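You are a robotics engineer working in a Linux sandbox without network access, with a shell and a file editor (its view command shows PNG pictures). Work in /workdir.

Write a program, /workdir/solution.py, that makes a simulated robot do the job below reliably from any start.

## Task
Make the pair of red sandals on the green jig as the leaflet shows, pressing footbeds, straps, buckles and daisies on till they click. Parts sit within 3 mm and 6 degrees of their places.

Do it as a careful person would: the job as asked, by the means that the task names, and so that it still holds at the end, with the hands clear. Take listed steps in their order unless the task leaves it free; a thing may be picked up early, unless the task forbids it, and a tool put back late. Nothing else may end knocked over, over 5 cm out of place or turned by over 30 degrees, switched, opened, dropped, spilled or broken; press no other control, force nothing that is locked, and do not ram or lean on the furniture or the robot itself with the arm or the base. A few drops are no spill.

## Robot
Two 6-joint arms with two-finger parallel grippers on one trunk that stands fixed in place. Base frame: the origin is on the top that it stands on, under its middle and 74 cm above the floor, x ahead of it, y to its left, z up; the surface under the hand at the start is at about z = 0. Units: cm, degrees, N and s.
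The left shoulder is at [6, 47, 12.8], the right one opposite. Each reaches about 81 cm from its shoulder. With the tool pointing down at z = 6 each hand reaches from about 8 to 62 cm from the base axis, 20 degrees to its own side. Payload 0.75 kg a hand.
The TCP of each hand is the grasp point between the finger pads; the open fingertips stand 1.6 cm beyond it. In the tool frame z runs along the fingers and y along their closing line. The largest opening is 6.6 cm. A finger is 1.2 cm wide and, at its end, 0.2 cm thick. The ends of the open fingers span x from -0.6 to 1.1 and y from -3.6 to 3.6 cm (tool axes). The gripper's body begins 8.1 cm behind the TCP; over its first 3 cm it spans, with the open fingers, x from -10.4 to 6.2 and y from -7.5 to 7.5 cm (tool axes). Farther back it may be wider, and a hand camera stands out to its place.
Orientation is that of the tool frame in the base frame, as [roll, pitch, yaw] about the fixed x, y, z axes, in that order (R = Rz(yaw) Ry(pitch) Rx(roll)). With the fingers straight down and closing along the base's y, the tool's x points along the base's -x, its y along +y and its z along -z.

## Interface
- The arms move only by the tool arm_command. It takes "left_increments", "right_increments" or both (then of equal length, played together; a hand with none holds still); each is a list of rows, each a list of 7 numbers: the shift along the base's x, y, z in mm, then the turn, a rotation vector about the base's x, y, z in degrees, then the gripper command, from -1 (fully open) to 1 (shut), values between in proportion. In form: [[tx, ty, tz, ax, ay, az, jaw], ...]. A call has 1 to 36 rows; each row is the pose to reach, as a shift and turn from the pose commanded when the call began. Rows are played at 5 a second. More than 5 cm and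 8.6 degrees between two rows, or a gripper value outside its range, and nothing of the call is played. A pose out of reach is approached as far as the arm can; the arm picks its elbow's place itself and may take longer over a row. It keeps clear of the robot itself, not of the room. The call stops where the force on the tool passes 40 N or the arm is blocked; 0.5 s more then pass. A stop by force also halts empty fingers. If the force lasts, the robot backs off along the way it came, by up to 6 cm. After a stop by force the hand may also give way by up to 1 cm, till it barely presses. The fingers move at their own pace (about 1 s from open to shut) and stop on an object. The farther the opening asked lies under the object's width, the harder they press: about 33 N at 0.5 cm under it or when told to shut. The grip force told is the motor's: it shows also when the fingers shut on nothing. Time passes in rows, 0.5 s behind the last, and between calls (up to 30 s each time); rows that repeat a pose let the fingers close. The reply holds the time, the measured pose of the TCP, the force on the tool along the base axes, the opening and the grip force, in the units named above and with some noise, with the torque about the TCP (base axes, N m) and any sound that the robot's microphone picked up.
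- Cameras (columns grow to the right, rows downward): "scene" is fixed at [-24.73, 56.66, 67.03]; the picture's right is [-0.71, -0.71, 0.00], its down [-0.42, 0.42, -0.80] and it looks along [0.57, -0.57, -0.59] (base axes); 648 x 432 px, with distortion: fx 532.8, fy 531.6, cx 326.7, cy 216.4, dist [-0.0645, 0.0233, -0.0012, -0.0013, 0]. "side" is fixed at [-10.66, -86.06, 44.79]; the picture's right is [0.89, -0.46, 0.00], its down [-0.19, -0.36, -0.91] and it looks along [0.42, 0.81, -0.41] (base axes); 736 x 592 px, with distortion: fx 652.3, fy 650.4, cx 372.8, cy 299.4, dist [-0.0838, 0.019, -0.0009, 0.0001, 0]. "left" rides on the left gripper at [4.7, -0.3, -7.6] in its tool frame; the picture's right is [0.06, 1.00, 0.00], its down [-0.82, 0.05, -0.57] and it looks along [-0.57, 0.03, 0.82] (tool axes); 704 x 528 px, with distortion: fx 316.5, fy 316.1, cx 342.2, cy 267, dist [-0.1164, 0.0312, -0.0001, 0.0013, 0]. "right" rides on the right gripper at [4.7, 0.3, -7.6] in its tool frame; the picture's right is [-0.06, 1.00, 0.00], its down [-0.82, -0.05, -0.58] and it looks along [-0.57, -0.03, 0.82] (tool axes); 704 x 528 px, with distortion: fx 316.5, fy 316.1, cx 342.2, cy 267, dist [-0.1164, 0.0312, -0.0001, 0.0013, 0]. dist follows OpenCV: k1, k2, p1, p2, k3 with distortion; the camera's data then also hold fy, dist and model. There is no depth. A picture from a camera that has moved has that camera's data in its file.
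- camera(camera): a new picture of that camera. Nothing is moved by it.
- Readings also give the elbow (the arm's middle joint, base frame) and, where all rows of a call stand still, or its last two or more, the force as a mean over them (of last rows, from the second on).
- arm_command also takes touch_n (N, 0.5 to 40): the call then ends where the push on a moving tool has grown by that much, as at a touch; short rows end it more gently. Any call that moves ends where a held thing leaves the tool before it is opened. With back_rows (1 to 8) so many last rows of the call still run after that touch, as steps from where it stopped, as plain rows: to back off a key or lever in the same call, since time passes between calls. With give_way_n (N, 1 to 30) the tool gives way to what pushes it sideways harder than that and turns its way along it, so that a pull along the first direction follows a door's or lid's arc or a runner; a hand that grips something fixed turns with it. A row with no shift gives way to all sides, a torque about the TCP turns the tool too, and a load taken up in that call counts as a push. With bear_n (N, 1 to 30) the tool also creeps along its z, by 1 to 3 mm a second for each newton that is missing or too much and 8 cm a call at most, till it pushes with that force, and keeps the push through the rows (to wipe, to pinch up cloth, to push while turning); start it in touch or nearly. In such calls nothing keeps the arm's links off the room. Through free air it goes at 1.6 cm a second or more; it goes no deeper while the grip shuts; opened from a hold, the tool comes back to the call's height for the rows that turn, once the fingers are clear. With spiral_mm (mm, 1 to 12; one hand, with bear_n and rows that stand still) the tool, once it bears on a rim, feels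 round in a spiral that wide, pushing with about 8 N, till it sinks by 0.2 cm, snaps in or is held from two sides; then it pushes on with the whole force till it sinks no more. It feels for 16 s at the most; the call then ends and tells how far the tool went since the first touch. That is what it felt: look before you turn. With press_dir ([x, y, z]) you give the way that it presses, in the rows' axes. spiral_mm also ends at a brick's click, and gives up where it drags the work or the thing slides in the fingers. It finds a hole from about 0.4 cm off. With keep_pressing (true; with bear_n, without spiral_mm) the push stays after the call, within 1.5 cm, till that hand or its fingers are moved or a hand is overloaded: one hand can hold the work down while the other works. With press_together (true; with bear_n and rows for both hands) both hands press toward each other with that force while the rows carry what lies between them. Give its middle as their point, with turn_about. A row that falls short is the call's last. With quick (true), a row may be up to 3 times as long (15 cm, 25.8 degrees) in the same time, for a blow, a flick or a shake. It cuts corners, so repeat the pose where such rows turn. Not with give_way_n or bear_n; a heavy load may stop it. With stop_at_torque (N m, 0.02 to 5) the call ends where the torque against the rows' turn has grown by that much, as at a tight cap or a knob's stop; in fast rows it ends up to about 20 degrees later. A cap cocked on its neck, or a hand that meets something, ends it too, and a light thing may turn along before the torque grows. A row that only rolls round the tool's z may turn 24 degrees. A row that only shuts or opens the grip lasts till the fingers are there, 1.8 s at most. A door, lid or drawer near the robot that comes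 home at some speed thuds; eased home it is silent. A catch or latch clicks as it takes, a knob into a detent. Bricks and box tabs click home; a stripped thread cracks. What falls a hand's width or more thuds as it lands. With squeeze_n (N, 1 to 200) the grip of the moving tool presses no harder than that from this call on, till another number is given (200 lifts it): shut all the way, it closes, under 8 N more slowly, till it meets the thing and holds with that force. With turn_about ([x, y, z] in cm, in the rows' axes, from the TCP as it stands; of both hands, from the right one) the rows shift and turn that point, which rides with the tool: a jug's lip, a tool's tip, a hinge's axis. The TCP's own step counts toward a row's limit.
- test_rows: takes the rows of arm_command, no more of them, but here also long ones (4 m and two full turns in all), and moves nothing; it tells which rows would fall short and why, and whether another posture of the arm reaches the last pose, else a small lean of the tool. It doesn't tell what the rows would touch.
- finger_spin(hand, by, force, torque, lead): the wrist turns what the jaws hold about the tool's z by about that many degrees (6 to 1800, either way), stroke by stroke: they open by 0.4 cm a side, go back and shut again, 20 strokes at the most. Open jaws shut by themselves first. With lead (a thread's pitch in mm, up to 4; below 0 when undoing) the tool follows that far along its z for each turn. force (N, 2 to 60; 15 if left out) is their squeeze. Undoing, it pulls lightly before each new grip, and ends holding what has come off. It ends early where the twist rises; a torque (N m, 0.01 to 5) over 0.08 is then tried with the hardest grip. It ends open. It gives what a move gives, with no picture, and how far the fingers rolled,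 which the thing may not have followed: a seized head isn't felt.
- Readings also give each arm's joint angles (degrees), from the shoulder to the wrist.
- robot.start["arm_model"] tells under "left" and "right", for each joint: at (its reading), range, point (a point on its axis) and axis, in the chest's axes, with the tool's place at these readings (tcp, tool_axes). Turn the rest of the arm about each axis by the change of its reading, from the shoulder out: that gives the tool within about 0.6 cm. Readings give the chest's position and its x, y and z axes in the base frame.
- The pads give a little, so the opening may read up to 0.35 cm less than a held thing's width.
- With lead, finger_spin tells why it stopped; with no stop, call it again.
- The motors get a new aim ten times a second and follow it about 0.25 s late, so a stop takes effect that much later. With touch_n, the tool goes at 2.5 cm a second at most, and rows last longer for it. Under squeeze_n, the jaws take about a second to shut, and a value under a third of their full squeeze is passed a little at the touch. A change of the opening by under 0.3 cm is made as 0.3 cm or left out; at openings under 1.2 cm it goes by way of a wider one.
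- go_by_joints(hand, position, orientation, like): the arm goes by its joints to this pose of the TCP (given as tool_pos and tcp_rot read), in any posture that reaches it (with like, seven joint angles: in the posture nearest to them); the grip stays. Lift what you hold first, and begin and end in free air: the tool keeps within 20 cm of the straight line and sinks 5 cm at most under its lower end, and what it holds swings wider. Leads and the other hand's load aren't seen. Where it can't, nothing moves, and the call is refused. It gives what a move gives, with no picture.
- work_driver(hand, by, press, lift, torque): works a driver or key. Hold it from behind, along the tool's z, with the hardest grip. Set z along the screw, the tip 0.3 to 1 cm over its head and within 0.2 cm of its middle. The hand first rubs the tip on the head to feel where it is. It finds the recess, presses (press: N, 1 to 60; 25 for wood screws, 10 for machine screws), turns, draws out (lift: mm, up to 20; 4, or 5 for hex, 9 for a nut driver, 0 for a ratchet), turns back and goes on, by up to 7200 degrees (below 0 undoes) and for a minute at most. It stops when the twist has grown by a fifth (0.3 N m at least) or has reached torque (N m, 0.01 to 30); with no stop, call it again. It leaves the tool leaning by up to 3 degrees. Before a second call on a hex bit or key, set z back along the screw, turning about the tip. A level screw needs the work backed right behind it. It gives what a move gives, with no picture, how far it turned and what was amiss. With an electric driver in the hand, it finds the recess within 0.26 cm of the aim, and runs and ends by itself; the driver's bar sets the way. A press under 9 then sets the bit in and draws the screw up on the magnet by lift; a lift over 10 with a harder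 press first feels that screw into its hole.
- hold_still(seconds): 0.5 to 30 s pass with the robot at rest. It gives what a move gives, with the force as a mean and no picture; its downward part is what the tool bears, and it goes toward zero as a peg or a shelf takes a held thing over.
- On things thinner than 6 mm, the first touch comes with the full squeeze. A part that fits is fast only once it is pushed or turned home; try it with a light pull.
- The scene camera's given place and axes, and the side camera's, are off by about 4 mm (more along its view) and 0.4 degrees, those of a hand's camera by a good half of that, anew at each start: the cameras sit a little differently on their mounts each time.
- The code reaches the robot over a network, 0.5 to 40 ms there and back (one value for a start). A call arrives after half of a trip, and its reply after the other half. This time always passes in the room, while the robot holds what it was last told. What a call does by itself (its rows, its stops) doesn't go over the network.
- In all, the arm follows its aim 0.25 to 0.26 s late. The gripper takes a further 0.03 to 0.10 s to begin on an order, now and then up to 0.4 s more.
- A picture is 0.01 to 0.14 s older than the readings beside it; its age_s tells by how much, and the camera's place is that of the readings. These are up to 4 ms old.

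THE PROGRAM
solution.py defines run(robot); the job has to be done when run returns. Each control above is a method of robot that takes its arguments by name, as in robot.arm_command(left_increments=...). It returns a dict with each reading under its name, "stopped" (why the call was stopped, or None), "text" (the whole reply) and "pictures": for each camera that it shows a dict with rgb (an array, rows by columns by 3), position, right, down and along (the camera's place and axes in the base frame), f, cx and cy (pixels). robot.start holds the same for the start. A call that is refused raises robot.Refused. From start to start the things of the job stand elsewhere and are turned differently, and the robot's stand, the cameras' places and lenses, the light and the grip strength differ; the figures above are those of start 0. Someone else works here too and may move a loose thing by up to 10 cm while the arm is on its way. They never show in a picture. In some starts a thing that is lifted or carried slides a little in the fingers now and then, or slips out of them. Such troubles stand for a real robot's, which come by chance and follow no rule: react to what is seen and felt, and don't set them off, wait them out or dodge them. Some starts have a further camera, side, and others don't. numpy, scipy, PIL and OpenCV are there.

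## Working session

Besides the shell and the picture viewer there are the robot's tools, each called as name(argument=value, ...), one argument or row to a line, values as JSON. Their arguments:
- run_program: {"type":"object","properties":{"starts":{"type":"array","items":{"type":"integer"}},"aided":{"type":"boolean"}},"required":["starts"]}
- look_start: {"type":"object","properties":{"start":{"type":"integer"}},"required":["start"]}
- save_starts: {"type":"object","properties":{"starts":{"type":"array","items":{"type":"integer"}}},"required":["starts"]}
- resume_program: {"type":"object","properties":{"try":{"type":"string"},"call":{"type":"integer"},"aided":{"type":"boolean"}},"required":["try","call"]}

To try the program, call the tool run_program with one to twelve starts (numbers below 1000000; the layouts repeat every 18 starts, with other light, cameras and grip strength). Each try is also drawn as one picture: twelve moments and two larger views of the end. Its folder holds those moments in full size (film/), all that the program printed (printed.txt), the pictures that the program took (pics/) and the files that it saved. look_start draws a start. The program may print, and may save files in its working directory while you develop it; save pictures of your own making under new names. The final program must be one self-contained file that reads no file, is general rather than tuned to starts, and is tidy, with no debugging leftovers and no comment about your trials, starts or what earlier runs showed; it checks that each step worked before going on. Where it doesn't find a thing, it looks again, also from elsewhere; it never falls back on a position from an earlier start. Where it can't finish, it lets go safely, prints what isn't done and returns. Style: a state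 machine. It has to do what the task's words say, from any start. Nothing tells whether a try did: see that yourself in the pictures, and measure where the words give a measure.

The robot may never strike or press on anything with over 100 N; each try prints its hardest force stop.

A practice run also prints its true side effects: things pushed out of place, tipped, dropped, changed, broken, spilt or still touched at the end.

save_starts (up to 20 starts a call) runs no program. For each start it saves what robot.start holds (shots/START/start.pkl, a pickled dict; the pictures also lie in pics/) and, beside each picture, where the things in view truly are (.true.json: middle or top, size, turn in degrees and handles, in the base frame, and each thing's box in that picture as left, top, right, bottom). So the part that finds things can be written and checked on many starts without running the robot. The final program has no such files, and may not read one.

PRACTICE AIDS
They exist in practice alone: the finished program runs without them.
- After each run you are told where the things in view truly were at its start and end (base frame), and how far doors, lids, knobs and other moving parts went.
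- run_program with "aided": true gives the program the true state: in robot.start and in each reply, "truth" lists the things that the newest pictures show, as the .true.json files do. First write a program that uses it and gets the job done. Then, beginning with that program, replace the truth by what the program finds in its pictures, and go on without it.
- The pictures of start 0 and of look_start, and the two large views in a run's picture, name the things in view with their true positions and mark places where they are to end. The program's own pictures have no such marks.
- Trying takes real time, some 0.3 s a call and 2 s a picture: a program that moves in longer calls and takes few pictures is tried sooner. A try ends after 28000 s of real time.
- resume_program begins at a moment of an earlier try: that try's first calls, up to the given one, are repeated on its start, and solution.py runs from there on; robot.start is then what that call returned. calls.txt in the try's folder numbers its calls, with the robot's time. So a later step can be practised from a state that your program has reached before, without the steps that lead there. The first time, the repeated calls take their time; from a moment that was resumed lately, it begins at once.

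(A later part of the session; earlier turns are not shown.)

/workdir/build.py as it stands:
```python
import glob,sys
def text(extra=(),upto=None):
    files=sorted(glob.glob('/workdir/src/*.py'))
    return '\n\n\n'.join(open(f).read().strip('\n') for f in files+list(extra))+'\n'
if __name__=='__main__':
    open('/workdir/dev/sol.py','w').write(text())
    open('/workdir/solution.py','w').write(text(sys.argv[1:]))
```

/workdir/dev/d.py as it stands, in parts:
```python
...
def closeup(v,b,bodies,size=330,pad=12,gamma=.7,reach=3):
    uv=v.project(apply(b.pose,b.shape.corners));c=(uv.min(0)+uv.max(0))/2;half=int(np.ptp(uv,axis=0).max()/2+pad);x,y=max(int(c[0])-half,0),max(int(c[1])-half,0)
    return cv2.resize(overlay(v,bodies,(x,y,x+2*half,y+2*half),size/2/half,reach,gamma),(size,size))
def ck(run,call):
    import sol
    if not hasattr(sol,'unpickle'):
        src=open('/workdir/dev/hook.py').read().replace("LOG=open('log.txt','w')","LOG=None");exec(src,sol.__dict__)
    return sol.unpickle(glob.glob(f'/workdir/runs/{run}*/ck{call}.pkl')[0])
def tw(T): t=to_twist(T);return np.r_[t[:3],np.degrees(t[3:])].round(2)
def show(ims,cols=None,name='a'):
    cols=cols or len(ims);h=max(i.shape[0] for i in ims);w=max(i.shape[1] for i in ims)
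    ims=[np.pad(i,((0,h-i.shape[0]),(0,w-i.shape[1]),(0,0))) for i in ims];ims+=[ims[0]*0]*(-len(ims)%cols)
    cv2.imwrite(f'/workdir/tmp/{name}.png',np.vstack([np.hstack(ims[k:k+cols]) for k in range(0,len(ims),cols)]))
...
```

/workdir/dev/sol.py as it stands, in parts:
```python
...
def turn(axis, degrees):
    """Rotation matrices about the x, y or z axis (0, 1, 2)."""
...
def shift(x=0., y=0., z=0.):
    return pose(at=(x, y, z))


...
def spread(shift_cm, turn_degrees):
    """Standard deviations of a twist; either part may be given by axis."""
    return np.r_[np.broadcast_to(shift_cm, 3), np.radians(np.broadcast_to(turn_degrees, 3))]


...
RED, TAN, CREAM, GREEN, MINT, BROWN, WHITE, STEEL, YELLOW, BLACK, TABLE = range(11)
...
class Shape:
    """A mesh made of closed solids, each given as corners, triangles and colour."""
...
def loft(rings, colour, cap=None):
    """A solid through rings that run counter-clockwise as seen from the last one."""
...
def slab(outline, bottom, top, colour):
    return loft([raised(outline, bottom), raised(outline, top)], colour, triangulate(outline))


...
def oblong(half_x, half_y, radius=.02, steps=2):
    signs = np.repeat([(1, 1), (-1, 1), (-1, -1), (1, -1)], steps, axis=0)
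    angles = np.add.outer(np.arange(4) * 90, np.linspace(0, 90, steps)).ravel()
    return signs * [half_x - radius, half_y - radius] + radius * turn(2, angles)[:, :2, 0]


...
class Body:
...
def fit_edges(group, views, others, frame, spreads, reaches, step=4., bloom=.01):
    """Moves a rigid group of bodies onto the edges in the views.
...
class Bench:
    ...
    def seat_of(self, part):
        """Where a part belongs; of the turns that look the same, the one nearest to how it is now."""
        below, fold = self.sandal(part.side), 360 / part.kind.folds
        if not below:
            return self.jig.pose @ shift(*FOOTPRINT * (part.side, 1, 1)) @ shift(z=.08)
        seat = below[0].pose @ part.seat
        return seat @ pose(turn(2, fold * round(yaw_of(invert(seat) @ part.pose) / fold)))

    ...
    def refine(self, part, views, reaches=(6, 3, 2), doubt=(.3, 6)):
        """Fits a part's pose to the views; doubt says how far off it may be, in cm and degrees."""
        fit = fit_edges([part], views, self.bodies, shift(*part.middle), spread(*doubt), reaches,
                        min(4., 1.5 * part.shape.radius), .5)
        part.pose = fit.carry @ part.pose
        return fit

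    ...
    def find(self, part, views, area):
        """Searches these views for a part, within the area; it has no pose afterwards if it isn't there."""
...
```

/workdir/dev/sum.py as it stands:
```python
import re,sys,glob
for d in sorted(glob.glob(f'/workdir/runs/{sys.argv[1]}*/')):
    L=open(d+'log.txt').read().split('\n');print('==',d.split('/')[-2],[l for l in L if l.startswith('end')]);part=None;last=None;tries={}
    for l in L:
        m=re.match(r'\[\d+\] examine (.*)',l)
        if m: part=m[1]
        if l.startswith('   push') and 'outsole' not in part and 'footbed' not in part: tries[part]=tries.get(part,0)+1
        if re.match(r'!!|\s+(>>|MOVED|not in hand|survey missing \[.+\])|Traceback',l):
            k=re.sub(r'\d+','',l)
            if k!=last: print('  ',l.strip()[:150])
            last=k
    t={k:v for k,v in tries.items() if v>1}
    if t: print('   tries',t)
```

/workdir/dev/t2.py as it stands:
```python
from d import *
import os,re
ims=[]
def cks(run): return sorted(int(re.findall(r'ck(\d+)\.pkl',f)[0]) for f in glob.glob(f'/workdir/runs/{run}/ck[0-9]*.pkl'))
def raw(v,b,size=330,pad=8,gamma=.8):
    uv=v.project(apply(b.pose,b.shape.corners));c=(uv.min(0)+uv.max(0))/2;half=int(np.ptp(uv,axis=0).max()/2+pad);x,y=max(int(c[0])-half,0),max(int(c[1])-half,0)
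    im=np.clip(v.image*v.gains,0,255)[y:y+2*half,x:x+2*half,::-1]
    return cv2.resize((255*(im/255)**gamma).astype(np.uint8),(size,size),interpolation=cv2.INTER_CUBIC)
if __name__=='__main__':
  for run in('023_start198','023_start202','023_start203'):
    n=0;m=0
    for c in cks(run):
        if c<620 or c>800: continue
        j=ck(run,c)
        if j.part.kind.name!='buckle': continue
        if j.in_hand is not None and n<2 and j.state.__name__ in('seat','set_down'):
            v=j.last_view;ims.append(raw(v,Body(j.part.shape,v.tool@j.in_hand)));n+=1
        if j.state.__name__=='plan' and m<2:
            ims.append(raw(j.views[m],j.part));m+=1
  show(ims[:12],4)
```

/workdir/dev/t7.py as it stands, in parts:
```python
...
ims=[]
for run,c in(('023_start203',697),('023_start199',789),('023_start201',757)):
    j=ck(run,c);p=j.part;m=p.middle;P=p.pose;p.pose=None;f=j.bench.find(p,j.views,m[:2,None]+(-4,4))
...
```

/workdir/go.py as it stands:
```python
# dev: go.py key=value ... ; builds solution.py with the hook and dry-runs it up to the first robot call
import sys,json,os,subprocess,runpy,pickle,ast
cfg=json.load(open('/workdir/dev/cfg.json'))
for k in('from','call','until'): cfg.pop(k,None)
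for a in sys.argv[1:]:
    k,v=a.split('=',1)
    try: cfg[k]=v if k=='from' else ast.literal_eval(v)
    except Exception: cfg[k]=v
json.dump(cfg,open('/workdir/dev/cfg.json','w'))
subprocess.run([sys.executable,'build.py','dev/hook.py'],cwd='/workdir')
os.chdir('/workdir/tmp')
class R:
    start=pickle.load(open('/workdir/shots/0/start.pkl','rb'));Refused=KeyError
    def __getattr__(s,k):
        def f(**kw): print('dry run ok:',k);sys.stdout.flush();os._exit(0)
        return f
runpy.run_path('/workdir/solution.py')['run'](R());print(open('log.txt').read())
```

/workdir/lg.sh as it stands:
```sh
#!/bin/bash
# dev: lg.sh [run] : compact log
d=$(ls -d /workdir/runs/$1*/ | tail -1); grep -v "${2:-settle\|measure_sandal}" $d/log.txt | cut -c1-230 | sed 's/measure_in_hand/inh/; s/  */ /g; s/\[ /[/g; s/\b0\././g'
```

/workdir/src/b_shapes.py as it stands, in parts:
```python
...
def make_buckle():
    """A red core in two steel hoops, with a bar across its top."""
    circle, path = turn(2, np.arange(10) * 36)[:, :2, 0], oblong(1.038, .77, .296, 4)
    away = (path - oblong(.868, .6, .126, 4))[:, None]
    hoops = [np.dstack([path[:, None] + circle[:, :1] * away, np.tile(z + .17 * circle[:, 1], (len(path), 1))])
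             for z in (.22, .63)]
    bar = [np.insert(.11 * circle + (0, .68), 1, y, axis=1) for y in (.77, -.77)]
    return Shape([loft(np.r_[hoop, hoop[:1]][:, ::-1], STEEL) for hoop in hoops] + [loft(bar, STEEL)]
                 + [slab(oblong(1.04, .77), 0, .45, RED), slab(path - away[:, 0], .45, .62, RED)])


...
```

View /workdir/tmp/a.png

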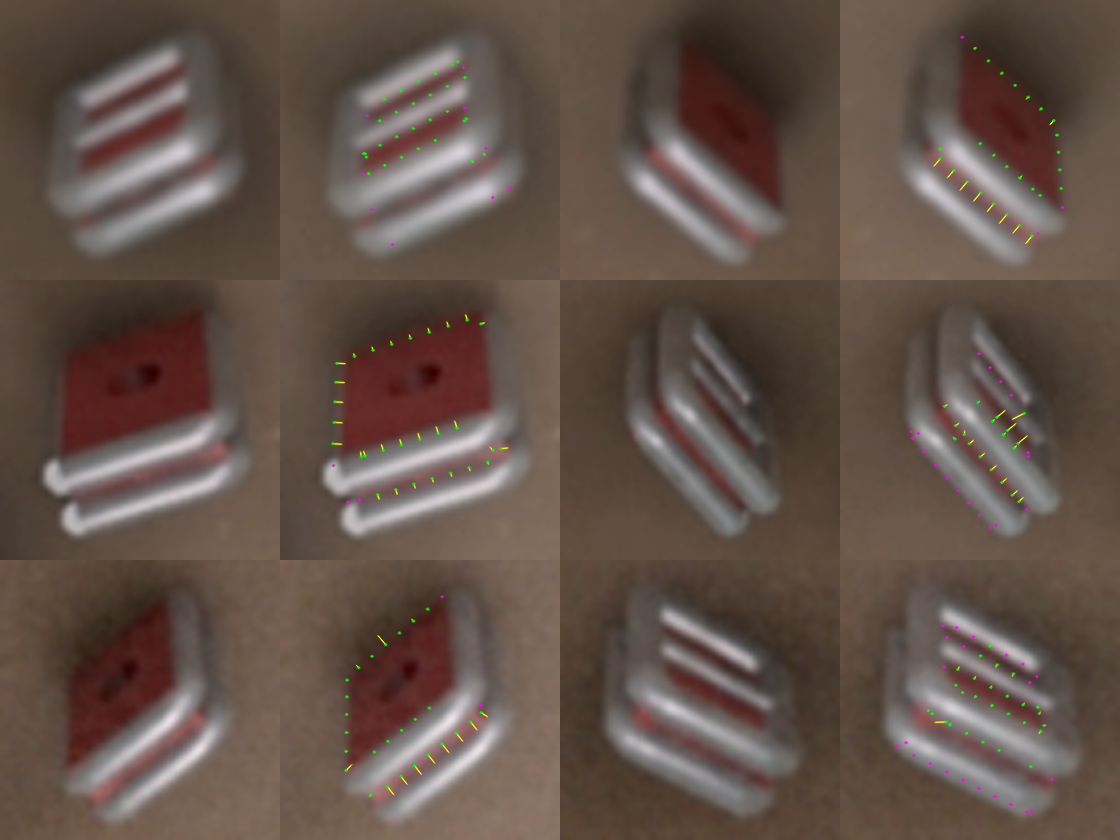

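```bash
cd /workdir/dev; cat > t8.py <<'EOF'
from t2 import *
for k in KINDS: print(k.name,[round(np.linalg.det(c[f]).sum()/6,2) for c,f,_ in k.shape.solids])
def mk(cx=1.04,cy=.77,z0=0,zl=.19,rl=.17):
    circle, path = turn(2, np.arange(10) * 36)[:, :2, 0], oblong(1.038, .77, .296, 4)
    away = (path - oblong(.868, .6, .126, 4))[:, None]
    hoops = [np.dstack([path[:, None] + circle[:, :1] * away*r/.17, np.tile(z + r * circle[:, 1], (len(path), 1))]) for z,r in ((zl,rl), (.63,.17))]
    bar = [np.insert(.11 * circle + (0, .68), 1, y, axis=1) for y in (.77, -.77)]
    return Shape([loft(np.r_[hoop, hoop[:1]][:, ::-1], STEEL) for hoop in hoops] + [loft(bar, STEEL)]
                 + [slab(oblong(cx, cy), z0, .55, RED), slab(path - away[:, 0], .55, .62, RED)])
H=[]
for run,c in(('023_start203',697),('023_start199',789),('023_start201',757),('023_start203',721)):
    j=ck(run,c);p=j.part;m=p.middle;P=p.pose;p.pose=None;p.shape=mk();f=j.bench.find(p,j.views,m[:2,None]+(-4,4))
    print(f and round(f.share,2))
    if f: H.append([j,p.pose])
def cost(q):
    S=mk(*q);tot=n=0;sh=[]
    for j,P in H:
        b=Body(S,P);O=[x for x in j.bench.bodies if x is not j.part];f=fit_edges([b],j.views,O,shift(*b.middle),spread(.4,3),(3,2,2),2.,.01);sh.append(f.share)
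    return np.mean(sh)
q=np.array([1.04,.77,0,.19,.17]);best=cost(q);print(best)
for step in(.03,.03,.015):
    for k in range(5):
        for s in(step,-step):
            while True:
                r=q.copy();r[k]+=s;c=cost(r)
                if c<=best: break
                q,best=r,c
    print(q.round(3).tolist(),best)
ims=[]
for j,P in H[:3]:
    p=j.part;p.shape=mk(*q);p.pose=P;j.bench.refine(p,j.views)
    for v in j.views: ims+=[closeup(v,p,j.bench.bodies,250,8)]
show(ims,6)
EOF
python t8.py
```

```text
outsole [np.float64(79.85), np.float64(0.26), np.float64(0.26)]
footbed [np.float64(69.92), np.float64(70.92)]
heel strap [np.float64(6.55), np.float64(1.45), np.float64(1.45), np.float64(1.45)]
instep strap [np.float64(8.89), np.float64(0.62), np.float64(0.05)]
toe strap [np.float64(6.0), np.float64(0.62), np.float64(0.05)]
buckle [np.float64(0.56), np.float64(0.56), np.float64(0.05), np.float64(1.44), np.float64(0.35)]
daisy [np.float64(2.0), np.float64(0.06)]
0.71
0.6
0.68
0.64
0.6571213189715486
[1.07, 0.71, 0.0, 0.16, 0.17] 0.7243744280873802
[1.07, 0.71, 0.0, 0.16, 0.17] 0.7243744280873802
[1.07, 0.71, 0.0, 0.16, 0.17] 0.7243744280873802
```

View /workdir/tmp/a.png

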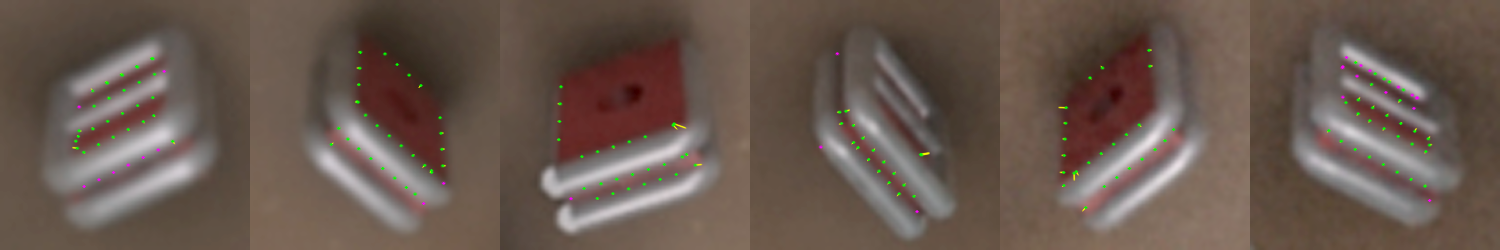

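```bash
cd /workdir && sed -i 's/for z in (.22, .63)\]/for z in (.18, .63)]/; s/slab(oblong(1.04, .77), 0, .45, RED), slab(path - away\[:, 0\], .45, .62, RED)/slab(oblong(1.05, .75), 0, .55, RED), slab(path - away[:, 0], .55, .62, RED)/' src/b_shapes.py && python go.py && rm -rf runs/00* runs/01[0-8]* runs/02[0-2]*
```

```text
dry run ok: go_by_joints
```

run_program(
  starts=[204,205,206,207,208,209],
  aided=true,
)

```text
start 204: the program ran to its end; ended at 1038 s after 817 calls; force stops 0; side effects: none; picture: runs/025_start204/film.png
truly, at the start (base frame, cm): sandal jig middle [35.5, -5.0, 1.3], turned -90.0 degrees; left child outsole middle [40.0, 12.1, 2.3], turned -93.0 degrees; right child outsole middle [40.2, -24.0, 2.3], turned -90.0 degrees; left child footbed middle [39.2, 24.6, 2.4], turned -92.0 degrees; heel strap middle [24.8, 15.5, 3.1], turned -92.0 degrees; left instep strap middle [27.2, 24.0, 1.9], turned -112.0 degrees; buckle middle [47.0, 31.1, 1.2], turned 27.0 degrees; left toe strap middle [25.8, 32.8, 2.9], turned -92.0 degrees; daisy button middle [47.1, 36.1, 1.0], turned -29.0 degrees; right child footbed middle [39.0, -33.0, 2.4], turned 101.0 degrees; heel strap middle [26.2, -24.0, 3.1], turned -90.0 degrees; right instep strap middle [25.0, -32.2, 1.9], turned -56.0 degrees; buckle middle [33.5, -42.0, 1.2], turned -90.0 degrees; right toe strap middle [20.1, -41.9, 1.3], turned 178.0 degrees; daisy button middle [48.9, -44.0, 1.3], turned -103.0 degrees; left sandal board middle [35.0, 23.6, 0.8], turned -92.0 degrees
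truly, at the end (base frame, cm): sandal jig middle [35.5, -5.0, 1.3], turned -90.0 degrees; left child outsole middle [35.8, 0.4, 2.6], turned -90.0 degrees; right child outsole middle [35.7, -10.4, 2.6], turned -90.0 degrees; left child footbed middle [39.2, 24.6, 2.4], turned -92.0 degrees; heel strap middle [24.8, 15.5, 3.1], turned -92.0 degrees; left instep strap middle [27.2, 24.0, 1.9], turned -112.0 degrees; buckle middle [47.0, 31.1, 1.2], turned 27.0 degrees; left toe strap middle [25.8, 32.8, 2.9], turned -92.0 degrees; daisy button middle [47.1, 36.1, 1.0], turned -29.0 degrees; right child footbed middle [39.0, -33.0, 2.4], turned 101.0 degrees; heel strap middle [26.2, -24.0, 3.1], turned -90.0 degrees; right instep strap middle [25.0, -32.2, 1.9], turned -56.0 degrees; buckle middle [33.5, -42.0, 1.2], turned -90.0 degrees; right toe strap middle [20.1, -41.9, 1.3], turned 178.0 degrees; daisy button middle [48.9, -44.0, 1.3], turned -103.0 degrees; right sandal board middle [36.0, -32.5, 0.8], turned -90.0 degrees
left outsole: it is not found
left outsole: it is not found
left outsole: it does not sit in its place
left outsole: it does not sit in its place
left footbed: it is not found
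left footbed: it is not found
left footbed: it is not found
left footbed: it is not found
left footbed: it is not found
Not done: left footbed, right footbed, left heel strap, right heel strap, left instep strap, right instep strap, left toe strap, right toe strap, left buckle, right buckle, left daisy, right daisy

start 205: the program ran to its end; ended at 1347 s after 881 calls; force stops 0; side effects: none; picture: runs/025_start205/film.png
truly, at the start (base frame, cm): sandal jig middle [35.4, 0.0, 1.3], turned -90.0 degrees; left child outsole middle [40.2, 17.9, 2.3], turned -89.0 degrees; right child outsole middle [40.2, -19.0, 2.3], turned -90.0 degrees; left child footbed middle [40.0, 27.6, 2.4], turned -89.0 degrees; heel strap middle [26.2, 17.7, 3.1], turned -89.0 degrees; left instep strap middle [25.9, 24.7, 1.9], turned 53.0 degrees; buckle middle [43.7, 34.2, 1.2], turned 134.0 degrees; left toe strap middle [22.3, 34.3, 1.5], turned 172.0 degrees; daisy button middle [40.7, 39.7, 0.9], turned 14.0 degrees; right child footbed middle [40.2, -28.7, 2.4], turned -90.0 degrees; heel strap middle [23.3, -16.7, 2.7], turned 66.0 degrees; right instep strap middle [26.5, -27.5, 3.4], turned -90.0 degrees; buckle middle [41.1, -36.1, 1.2], turned 19.0 degrees; right toe strap middle [16.8, -32.3, 0.8], turned 76.0 degrees; daisy button middle [51.2, -35.5, 1.0], turned 85.0 degrees; right sandal board middle [36.0, -27.5, 0.8], turned -90.0 degrees
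truly, at the end (base frame, cm): sandal jig middle [35.4, 0.0, 1.3], turned -90.0 degrees; left child outsole middle [35.7, 5.6, 2.6], turned -90.0 degrees; right child outsole middle [35.7, -5.6, 2.6], turned -90.0 degrees; left child footbed middle [35.7, 5.6, 3.7], turned -91.0 degrees; heel strap middle [29.6, 5.7, 5.7], turned -91.0 degrees; left instep strap middle [35.1, 5.7, 6.2], turned -91.0 degrees; buckle middle [43.7, 34.2, 1.2], turned 134.0 degrees; left toe strap middle [39.3, 5.5, 5.6], turned -91.0 degrees; daisy button middle [40.7, 39.7, 0.9], turned 13.0 degrees; right child footbed middle [35.7, -5.6, 3.7], turned -90.0 degrees; heel strap middle [29.6, -5.6, 5.7], turned -90.0 degrees; right instep strap middle [35.2, -5.6, 6.1], turned -90.0 degrees; buckle middle [41.1, -36.1, 1.2], turned 19.0 degrees; right toe strap middle [13.4, -37.1, 0.8], turned -42.0 degrees; daisy button middle [51.2, -35.5, 1.0], turned 85.0 degrees; right sandal board middle [36.0, -27.5, 0.8], turned -90.0 degrees
right footbed: it is not properly between the fingers
right footbed: it is not properly between the fingers
right footbed: it is not properly between the fingers
left toe strap: it has popped off again
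right toe strap: it is not properly between the fingers
right toe strap: stopped in row 8 (right hand): the held thing left the tool; the commanded pose is now the measured one
right toe strap: the fingers do not get round it
right toe strap: the fingers do not get round it
right toe strap: the fingers do not get round it
right toe strap: it is not properly between the fingers
right toe strap: stopped in row 3 (right hand): the held thing left the tool; the commanded pose is now the measured one
right toe strap: stopped in row 3 (right hand): the held thing left the tool; the commanded pose is now the measured one
right toe strap: out of reach
right toe strap: out of reach
right toe strap: out of reach
right toe strap: out of reach
right toe strap: out of reach
Not done: right toe strap, left buckle, right buckle, left daisy, right daisy

start 206: the program ran to its end; ended at 866 s after 600 calls; force stops 0; side effects: none; picture: runs/025_start206/film.png
truly, at the start (base frame, cm): sandal jig middle [35.4, 0.0, 1.3], turned -90.0 degrees; left child outsole middle [40.2, 19.0, 2.3], turned -90.0 degrees; right child outsole middle [40.2, -20.7, 2.3], turned -93.0 degrees; left child footbed middle [40.2, 28.7, 2.4], turned -90.0 degrees; heel strap middle [26.2, 19.0, 3.1], turned -90.0 degrees; left instep strap middle [26.5, 27.5, 3.4], turned -90.0 degrees; buckle middle [28.5, 39.1, 1.2], turned 52.0 degrees; left toe strap middle [39.8, 40.8, 1.3], turned -119.0 degrees; daisy button middle [50.7, 37.6, 0.9], turned 61.0 degrees; right child footbed middle [39.8, -30.4, 2.4], turned -93.0 degrees; heel strap middle [26.2, -20.1, 3.1], turned -93.0 degrees; right instep strap middle [25.3, -31.6, 1.9], turned -106.0 degrees; buckle middle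 [48.9, -38.4, 1.2], turned -27.0 degrees; right toe strap middle [22.8, -39.1, 1.6], turned 17.0 degrees; daisy button middle [34.2, -37.8, 1.3], turned -149.0 degrees; right sandal board middle [35.6, -29.0, 0.8], turned -93.0 degrees
truly, at the end (base frame, cm): sandal jig middle [35.5, 0.0, 1.3], turned -90.0 degrees; left child outsole middle [35.8, 5.5, 2.6], turned -90.0 degrees; right child outsole middle [40.2, -20.7, 2.3], turned -93.0 degrees; left child footbed middle [40.2, 28.7, 2.4], turned -90.0 degrees; heel strap middle [26.2, 19.0, 3.1], turned -90.0 degrees; left instep strap middle [26.5, 27.5, 3.4], turned -90.0 degrees; buckle middle [28.5, 39.1, 1.2], turned 52.0 degrees; left toe strap middle [39.8, 40.8, 1.3], turned -119.0 degrees; daisy button middle [50.7, 37.6, 0.9], turned 61.0 degrees; right child footbed middle [39.8, -30.4, 2.4], turned -93.0 degrees; heel strap middle [26.2, -20.1, 3.1], turned -93.0 degrees; right instep strap middle [25.3, -31.6, 1.9], turned -106.0 degrees; buckle middle [48.9, -38.4, 1.2], turned -27.0 degrees; right toe strap middle [22.8, -39.1, 1.6], turned 17.0 degrees; daisy button middle [34.2, -37.8, 1.3], turned -149.0 degrees; right sandal board middle [35.6, -29.0, 0.8], turned -93.0 degrees
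left outsole: it does not sit in its place
left outsole: it does not sit in its place
left outsole: it does not sit in its place
left outsole: it does not sit in its place
left outsole: it does not sit in its place
left outsole: it does not sit in its place
left outsole: it does not sit in its place
left outsole: it does not sit in its place
left outsole: it does not sit in its place
left outsole: it does not sit in its place
left outsole: it does not sit in its place
left outsole: it does not sit in its place
left outsole: it does not sit in its place
Not done: left outsole, right outsole, left footbed, right footbed, left heel strap, right heel strap, left instep strap, right instep strap, left toe strap, right toe strap, left buckle, right buckle, left daisy, right daisy

start 207: the program ran to its end; ended at 1290 s after 845 calls; force stops 0; side effects: none; picture: runs/025_start207/film.png
truly, at the start (base frame, cm): sandal jig middle [30.4, 5.0, 1.3], turned -90.0 degrees; left child outsole middle [35.2, 24.0, 2.3], turned -90.0 degrees; right child outsole middle [35.2, -14.0, 2.3], turned -90.0 degrees; left child footbed middle [36.2, 35.7, 2.4], turned 99.0 degrees; heel strap middle [21.2, 24.0, 3.1], turned -90.0 degrees; left instep strap middle [21.5, 32.5, 3.4], turned -90.0 degrees; buckle middle [17.6, 39.0, 1.2], turned -50.0 degrees; left toe strap middle [35.8, 46.4, 1.3], turned 131.0 degrees; daisy button middle [40.5, 43.5, 1.3], turned 129.0 degrees; right child footbed middle [35.2, -23.7, 2.4], turned -90.0 degrees; heel strap middle [21.2, -14.0, 3.1], turned -90.0 degrees; right instep strap middle [21.5, -22.5, 3.4], turned -90.0 degrees; buckle middle [42.0, -31.8, 1.2], turned -48.0 degrees; right toe strap middle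 [17.0, -33.4, 1.1], turned -62.0 degrees; daisy button middle [17.9, -20.5, 1.3], turned 76.0 degrees; right sandal board middle [31.0, -22.5, 0.8], turned -90.0 degrees
truly, at the end (base frame, cm): sandal jig middle [30.4, 5.0, 1.3], turned -90.0 degrees; left child outsole middle [30.8, 10.5, 2.6], turned -90.0 degrees; right child outsole middle [30.7, -0.6, 2.6], turned -90.0 degrees; left child footbed middle [30.8, 10.5, 3.7], turned -90.0 degrees; heel strap middle [24.7, 10.5, 5.7], turned -90.0 degrees; left instep strap middle [30.3, 10.6, 6.1], turned -90.0 degrees; buckle middle [30.3, 10.9, 8.7], turned 88.0 degrees; left toe strap middle [34.4, 10.5, 5.6], turned -91.0 degrees; daisy button middle [34.4, 10.8, 7.7], turned -90.0 degrees; right child footbed middle [30.7, -0.6, 3.7], turned -89.0 degrees; heel strap middle [24.6, -0.6, 5.7], turned -89.0 degrees; right instep strap middle [30.2, -0.7, 6.1], turned -89.0 degrees; buckle middle [30.2, -1.0, 8.7], turned -88.0 degrees; right toe strap middle [34.3, -0.5, 5.5], turned -89.0 degrees; daisy button middle [34.3, -0.8, 7.7], turned -178.0 degrees; left sandal board middle [31.0, 32.5, 0.8], turned -90.0 degrees
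right toe strap: it has popped off again
left buckle: stopped in row 19 (left hand): the arm was blocked (arm near the robot's body); the commanded pose is now the measured one
left daisy: it has shifted in the fingers
Both sandals are made.

start 208: the program ran to its end; ended at 1216 s after 794 calls; force stops 0; side effects: none; picture: runs/025_start208/film.png
truly, at the start (base frame, cm): sandal jig middle [30.4, 5.0, 1.3], turned -90.0 degrees; left child outsole middle [35.2, 24.0, 2.3], turned -90.0 degrees; right child outsole middle [35.2, -14.0, 2.3], turned -90.0 degrees; left child footbed middle [35.2, 33.7, 2.4], turned -90.0 degrees; heel strap middle [21.2, 24.0, 3.1], turned -90.0 degrees; left instep strap middle [21.9, 35.1, 1.9], turned 157.0 degrees; buckle middle [39.5, 41.4, 1.2], turned 91.0 degrees; left toe strap middle [24.4, 46.1, 1.4], turned 104.0 degrees; daisy button middle [43.0, 44.0, 1.3], turned -93.0 degrees; right child footbed middle [35.2, -23.7, 2.4], turned -90.0 degrees; heel strap middle [20.1, -13.6, 3.1], turned -70.0 degrees; right instep strap middle [21.5, -22.5, 3.4], turned -90.0 degrees; buckle middle [28.0, -35.9, 0.9], turned 81.0 degrees; right toe strap middle [15.1, -29.3, 0.9], turned 84.0 degrees; daisy button middle [41.6, -32.0, 1.3], turned -40.0 degrees; right sandal board middle [31.0, -22.5, 0.8], turned -90.0 degrees
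truly, at the end (base frame, cm): sandal jig middle [30.4, 5.0, 1.3], turned -90.0 degrees; left child outsole middle [30.7, 10.5, 2.6], turned -89.0 degrees; right child outsole middle [30.7, -0.5, 2.6], turned -90.0 degrees; left child footbed middle [30.7, 10.5, 3.7], turned -89.0 degrees; heel strap middle [24.6, 10.4, 5.7], turned -89.0 degrees; left instep strap middle [30.2, 10.6, 6.1], turned -89.0 degrees; buckle middle [30.2, 10.9, 8.7], turned -90.0 degrees; left toe strap middle [34.3, 10.5, 5.6], turned -89.0 degrees; daisy button middle [34.3, 10.8, 7.7], turned 45.0 degrees; right child footbed middle [30.7, -0.5, 3.7], turned -90.0 degrees; heel strap middle [24.5, -0.6, 5.7], turned -90.0 degrees; right instep strap middle [30.1, -0.6, 6.1], turned -90.0 degrees; buckle middle [30.1, -0.9, 8.7], turned -89.0 degrees; right toe strap middle [34.2, -0.5, 5.5], turned -89.0 degrees; daisy button middle [34.2, -0.8, 7.7], turned 3.0 degrees; left sandal board middle [31.0, 32.5, 0.8], turned -90.0 degrees
left buckle: it is not where it was
Both sandals are made.

start 209: the program ran to its end; ended at 1356 s after 872 calls; force stops 0; side effects: none; picture: runs/025_start209/film.png
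truly, at the start (base frame, cm): sandal jig middle [30.4, 5.0, 1.3], turned -90.0 degrees; left child outsole middle [34.8, 24.4, 2.3], turned -91.0 degrees; right child outsole middle [35.2, -14.0, 2.3], turned -90.0 degrees; left child footbed middle [34.9, 34.1, 2.4], turned -91.0 degrees; heel strap middle [20.8, 24.7, 3.1], turned -91.0 degrees; left instep strap middle [21.2, 33.1, 3.4], turned -91.0 degrees; buckle middle [28.0, 46.0, 1.0], turned -92.0 degrees; left toe strap middle [37.8, 41.4, 1.6], turned -40.0 degrees; daisy button middle [43.9, 44.5, 1.3], turned 115.0 degrees; right child footbed middle [35.2, -23.7, 2.4], turned -90.0 degrees; heel strap middle [21.2, -14.0, 3.1], turned -90.0 degrees; right instep strap middle [22.1, -21.1, 1.9], turned -42.0 degrees; buckle middle [30.0, -35.7, 0.9], turned 13.0 degrees; right toe strap middle [9.7, -29.5, 0.8], turned 103.0 degrees; daisy button middle [36.2, -36.0, 0.5], turned 83.0 degrees; left sandal board middle [30.7, 33.0, 0.8], turned -91.0 degrees
truly, at the end (base frame, cm): sandal jig middle [30.5, 5.0, 1.3], turned -90.0 degrees; left child outsole middle [30.8, 10.5, 2.6], turned -89.0 degrees; right child outsole middle [30.6, -0.5, 2.6], turned -91.0 degrees; left child footbed middle [30.8, 10.5, 3.7], turned -90.0 degrees; heel strap middle [24.7, 10.5, 5.7], turned -90.0 degrees; left instep strap middle [30.3, 10.6, 6.1], turned -90.0 degrees; buckle middle [30.3, 10.9, 8.7], turned 88.0 degrees; left toe strap middle [34.4, 10.4, 5.6], turned -90.0 degrees; daisy button middle [34.4, 10.7, 7.7], turned -91.0 degrees; right child footbed middle [30.6, -0.5, 3.7], turned -91.0 degrees; heel strap middle [24.5, -0.5, 5.7], turned -90.0 degrees; right instep strap middle [30.1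, -0.6, 6.1], turned -91.0 degrees; buckle middle [30.1, -0.9, 8.7], turned 89.0 degrees; right toe strap middle [34.2, -0.5, 5.5], turned -91.0 degrees; daisy button middle [34.2, -0.8, 7.7], turned 90.0 degrees; left sandal board middle [30.7, 33.0, 0.8], turned -91.0 degrees
left outsole: it does not sit in its place
left outsole: it does not sit in its place
Both sandals are made.
```

```bash
cd /workdir; python dev/sum.py 025
```

```text
== 025_start204 ["end 817 1038.5 cpu 149 MB 385 missing ['left footbed', 'right footbed', 'left heel strap', 'right heel strap', 'left instep strap', 'right instep strap', 'left toe strap', 'right toe strap', 'left buckle', 'right buckle', 'left daisy', 'right daisy']"]
   survey missing ['left outsole', 'left footbed']
   !! [154] search left outsole: Setback it is not found
   !! [310] inspect left outsole: Setback it does not sit in its place
   !! [509] search left footbed: Setback it is not found
== 025_start205 ["end 881 1347.0 cpu 201 MB 469 missing ['right toe strap', 'left buckle', 'right buckle', 'left daisy', 'right daisy']"]
   survey missing ['right daisy']
   !! [236] pick right footbed: Setback it is not properly between the fingers
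   >> 647  pop
   !! [648] seat left toe strap: Setback it has popped off again
   MOVED 670 left child outsole [35.7, 5.4, 2.6] [35.7, 5.6, 3.1]
   MOVED 670 heel strap [29.6, -5.6, 5.7] [29.5, 5.7, 6.2]
   !! [692] pick right toe strap: Setback it is not properly between the fingers
   >> 693 stopped in row 8 (right hand): the held thing left the tool; the commanded pose is now the measured one
   !! [693] recover right toe strap: Blocked stopped in row 8 (right hand): the held thing left the tool; the commanded pose is now the measured
   !! [723] pick right toe strap: Setback the fingers do not get round it
   !! [769] pick right toe strap: Setback it is not properly between the fingers
   >> 798 stopped in row 3 (right hand): the held thing left the tool; the commanded pose is now the measured one
   !! [798] pick right toe strap: Blocked stopped in row 3 (right hand): the held thing left the tool; the commanded pose is now the measured
   >> 829 stopped in row 3 (right hand): the held thing left the tool; the commanded pose is now the measured one
   !! [829] pick right toe strap: Blocked stopped in row 3 (right hand): the held thing left the tool; the commanded pose is now the measured
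   !! [848] examine right toe strap: Blocked out of reach
== 025_start206 ["end 600 866.4 cpu 117 MB 387 missing ['left outsole', 'right outsole', 'left footbed', 'right footbed', 'left heel strap', 'right heel strap', 'left instep strap', 'right instep strap', 'left toe strap', 'right toe strap', 'left buckle', 'right buckle', 'left daisy', 'right daisy']"]
   survey missing ['left daisy']
   !! [117] inspect left outsole: Setback it does not sit in its place
== 025_start207 ['end 845 1290.2 cpu 181 MB 395 missing []']
   >> 595  pop
   !! [596] seat right toe strap: Setback it has popped off again
   >> 625 stopped in row 19 (left hand): the arm was blocked (arm near the robot's body); the commanded pose is now the measured one
   !! [625] examine left buckle: Blocked stopped in row 19 (left hand): the arm was blocked (arm near the robot's body); the commanded pose i
   !! [776] carry left daisy: Setback it has shifted in the fingers
   tries {'left daisy': 2}
== 025_start208 ['end 794 1215.7 cpu 179 MB 478 missing []']
   !! [612] examine left buckle: Setback it is not where it was
== 025_start209 ['end 872 1355.8 cpu 183 MB 392 missing []']
   !! [121] inspect left outsole: Setback it does not sit in its place
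```

```bash
cd /workdir && ./lg.sh 025_start206 | head -14 | cut -c1-150; ./lg.sh 025_start209 | head -22 | cut -c1-150;  ./lg.sh 025_start204 | head -24 | cut -c1-150; ./lg.sh 025_start205 | grep -B8 -A8 " pop$" | cut -c1-150; ./lg.sh 025_start207 | grep -B6 -A6 " pop$" | cut -c1-150
```

```text
 survey missing ['left daisy']
[78] examine left outsole
 examine .75 f0.97 true [40.2, 19.0, 2.3] y-90.0 t0 me [40.22 18.78 2.38] y-90 t0
 choose_step left w5.6 tilt 0>0 True
 measure_load .95 [.02 -.02 -.03 -.15 .02 .2 ] o5.53
 measure_load .91 [.04 -.01 -.02 .01 .06 .26] o5.53
 measure_load .96 [.04 -.02 -.02 -.45 .01 .23] o5.53
 push [-.01 .02 .05] 2:7/.04
!! [117] inspect left outsole: Setback it does not sit in its place
[117] examine left outsole
 examine .80 f0.98 true [35.7, 5.4, 2.6] y-90.0 t0 me [35.62 5.15 2.58] y-90 t0
 choose_step left w5.6 tilt 0>0 True
 measure_load .93 [.1 .01 -.11 .24 -.08 -.11] o5.52
 measure_load .94 [.09 .01 -.1 .31 -.07 -.11] o5.52
 survey missing []
[78] examine left outsole
 examine .83 f0.95 true [34.8, 24.4, 2.3] y-91.0 t0 me [35.14 24.52 2.64] y-91 t6
 choose_step left w5.6 tilt 6>0 True
 measure_load .94 [-.07 . .03 .04 -.76 .02] o5.58
 measure_load .95 [-.07 .02 .03 .66 -.64 .08] o5.58
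 measure_load .96 [-.08 -.01 .04 -.22 -.73 .03] o5.58
 push [-.11 .09 .01] 2:6/.01
!! [121] inspect left outsole: Setback it does not sit in its place
[121] examine left outsole
 examine .76 f0.92 true [30.7, 10.5, 2.6] y-90.0 t0 me [31.03 10.64 2.56] y-90 t0
 choose_step left w5.6 tilt 0>0 True
 measure_load .93 [.09 .01 -.08 .46 1.05 .43] o5.5
 measure_load .90 [.09 .01 -.08 .62 1.05 .43] o5.5
 measure_load .95 [.08 -.02 -.08 -.29 .96 .41] o5.5
 push [.02 .06 .04] 2:11/.01
!! [157] inspect left outsole: Setback it does not sit in its place
[157] examine left outsole
 examine .80 f0.88 true [30.8, 10.5, 2.6] y-90.0 t0 me [31.16 10.6 3.03] y-91 t7
 choose_step left w5.6 tilt 7>0 True
 measure_load .93 [-. .01 .07 .66 1.01 .46] o5.54
 measure_load .93 [. .02 .07 .72 .99 .47] o5.54
 survey missing ['left outsole', 'left footbed']
!! [154] search left outsole: Setback it is not found
!! [230] search left outsole: Setback it is not found
[268] examine left outsole
 examine .83 f0.93 true [40.0, 12.1, 2.3] y-93.0 t0 me [40.06 12.35 2.77] y-94 t5
 choose_step left w5.6 tilt 5>0 True
 measure_load .93 [-.1 .01 .1 .25 -.6 -.05] o5.57
 measure_load .91 [-.07 .01 .11 .28 -.72 -.06] o5.57
 measure_load .96 [-.08 -.01 .12 -.28 -.74 -.08] o5.57
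 push [-.1 .07 -.03] 2:10/-.05
!! [310] inspect left outsole: Setback it does not sit in its place
[310] examine left outsole
 examine .45 f0.65 true [35.7, .4, 2.6] y-90.0 t0 me [35.73 .69 3.2 ] y-90 t0
 choose_step left w5.6 tilt 0>0 True
 measure_load .92 [-.12 . -.03 .48 -.76 .56] o5.59
 measure_load .92 [-.12 -. -.03 .42 -.76 .55] o5.59
 measure_load .96 [-.13 -.02 -.02 -.08 -.81 .53] o5.59
 push [-.06 .03 .1 ] 2:5/-.01
!! [354] inspect left outsole: Setback it does not sit in its place
[354] examine left outsole
 examine .70 f0.86 true [35.7, .5, 2.6] y-90.0 t0 me [35.71 .77 2.63] y-90 t0
 choose_step left w5.6 tilt 0>0 True
 measure_load .90 [.04 . -.1 .24 -.21 .09] o5.52
 measure_load .89 [.04 .01 -.1 .32 -.21 .09] o5.52
 measure_load .88 [.11 .02 -.09 .36 -.14 .14] o6.26
[609] examine left toe strap
 examine .83 f0.95 true [29.8, 33.1, 2.9] y-20.0 t0 me [30.03 33.04 3. ] y-20 t0
 choose_step left w1.6 tilt 0>0 True
 measure_load .87 [-.01 -.02 -.02 .56 .71 -.28] o1.43
 measure_load .86 [.02 -.03 -.06 -.05 .24 -.26] o1.43
 measure_load .85 [.03 -.03 -.06 .32 -.16 -.23] o1.43
 push [-. -.05 .37] 4:6/.08 7:14/.06 10:15/.06 13:18/.05 16:23/-.06 [-. .] SNAP
 >> 647 pop
!! [648] seat left toe strap: Setback it has popped off again
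[648] examine left toe strap
 examine .88 f0.94 true [39.2, 5.4, 5.6] y-91.0 t0 me [39.26 5.29 5.56] y-91 t0
 choose_step left w1.6 tilt 0>0 True
 MOVED 670 left child outsole [35.7, 5.4, 2.6] [35.7, 5.6, 3.1]
 MOVED 670 heel strap [29.6, -5.6, 5.7] [29.5, 5.7, 6.2]
 holds_fast True
[673] examine right toe strap
 examine .93 f0.93 true [11.1, -19.0, 2.1] y80.0 t0 me [12.09 -18.97 2.15] y80 t0
 choose_step right w1.6 tilt 0>0 True
 measure_load .90 [.12 -.01 .05 .13 .68 -.25] o1.49
 measure_load .90 [.09 -.02 .08 -.01 1.01 -.38] o1.49
 measure_load .93 [.12 -.02 .03 -.02 .75 -.51] o1.49
 push [-.01 .01 .15] 4:9/.05 7:12/.04 10:15/.03 13:16/.03 16:22/-.08 [. -.05] SNAP
 >> 595 pop
!! [596] seat right toe strap: Setback it has popped off again
[596] examine right toe strap
 examine .85 f0.93 true [34.4, -.3, 5.5] y-90.0 t0 me [35.27 -.24 5.57] y-90 t0
 choose_step left w1.6 tilt 7>7 True
 holds_fast True
[619] examine left buckle
```

```bash
cd /workdir/dev; cat > t9.py <<'EOF'
from t2 import *
ims=[]
for run,c in(('025_start206',117),('025_start204',310),('025_start209',121)):
    j=ck(run,c);p=j.part;seat=j.bench.seat_of(p);print(tw(invert(seat)@p.pose),j.refined[-1])
    for v in j.recent[-2:]: ims+=[closeup(v,p,j.bench.bodies,500,8,1.)]
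show(ims,3)
EOF
python t9.py
```

```text
[ 0.   -0.04  0.4  -0.86  6.39 -0.57] (np.float64(0.934846655355936), 254, array([-0.  , -0.04,  0.4 , -0.86,  6.39, -0.57]))
[-0.04 -0.08  0.44 -1.34  6.32 -0.65] (np.float64(0.9025975179517384), 245, array([-0.05, -0.08,  0.44, -1.34,  6.32, -0.65]))
[-0.1  -0.08  0.46 -1.22  6.33 -0.56] (np.float64(0.8914063660145497), 256, array([-0.1 , -0.08,  0.46, -1.22,  6.33, -0.57]))
```

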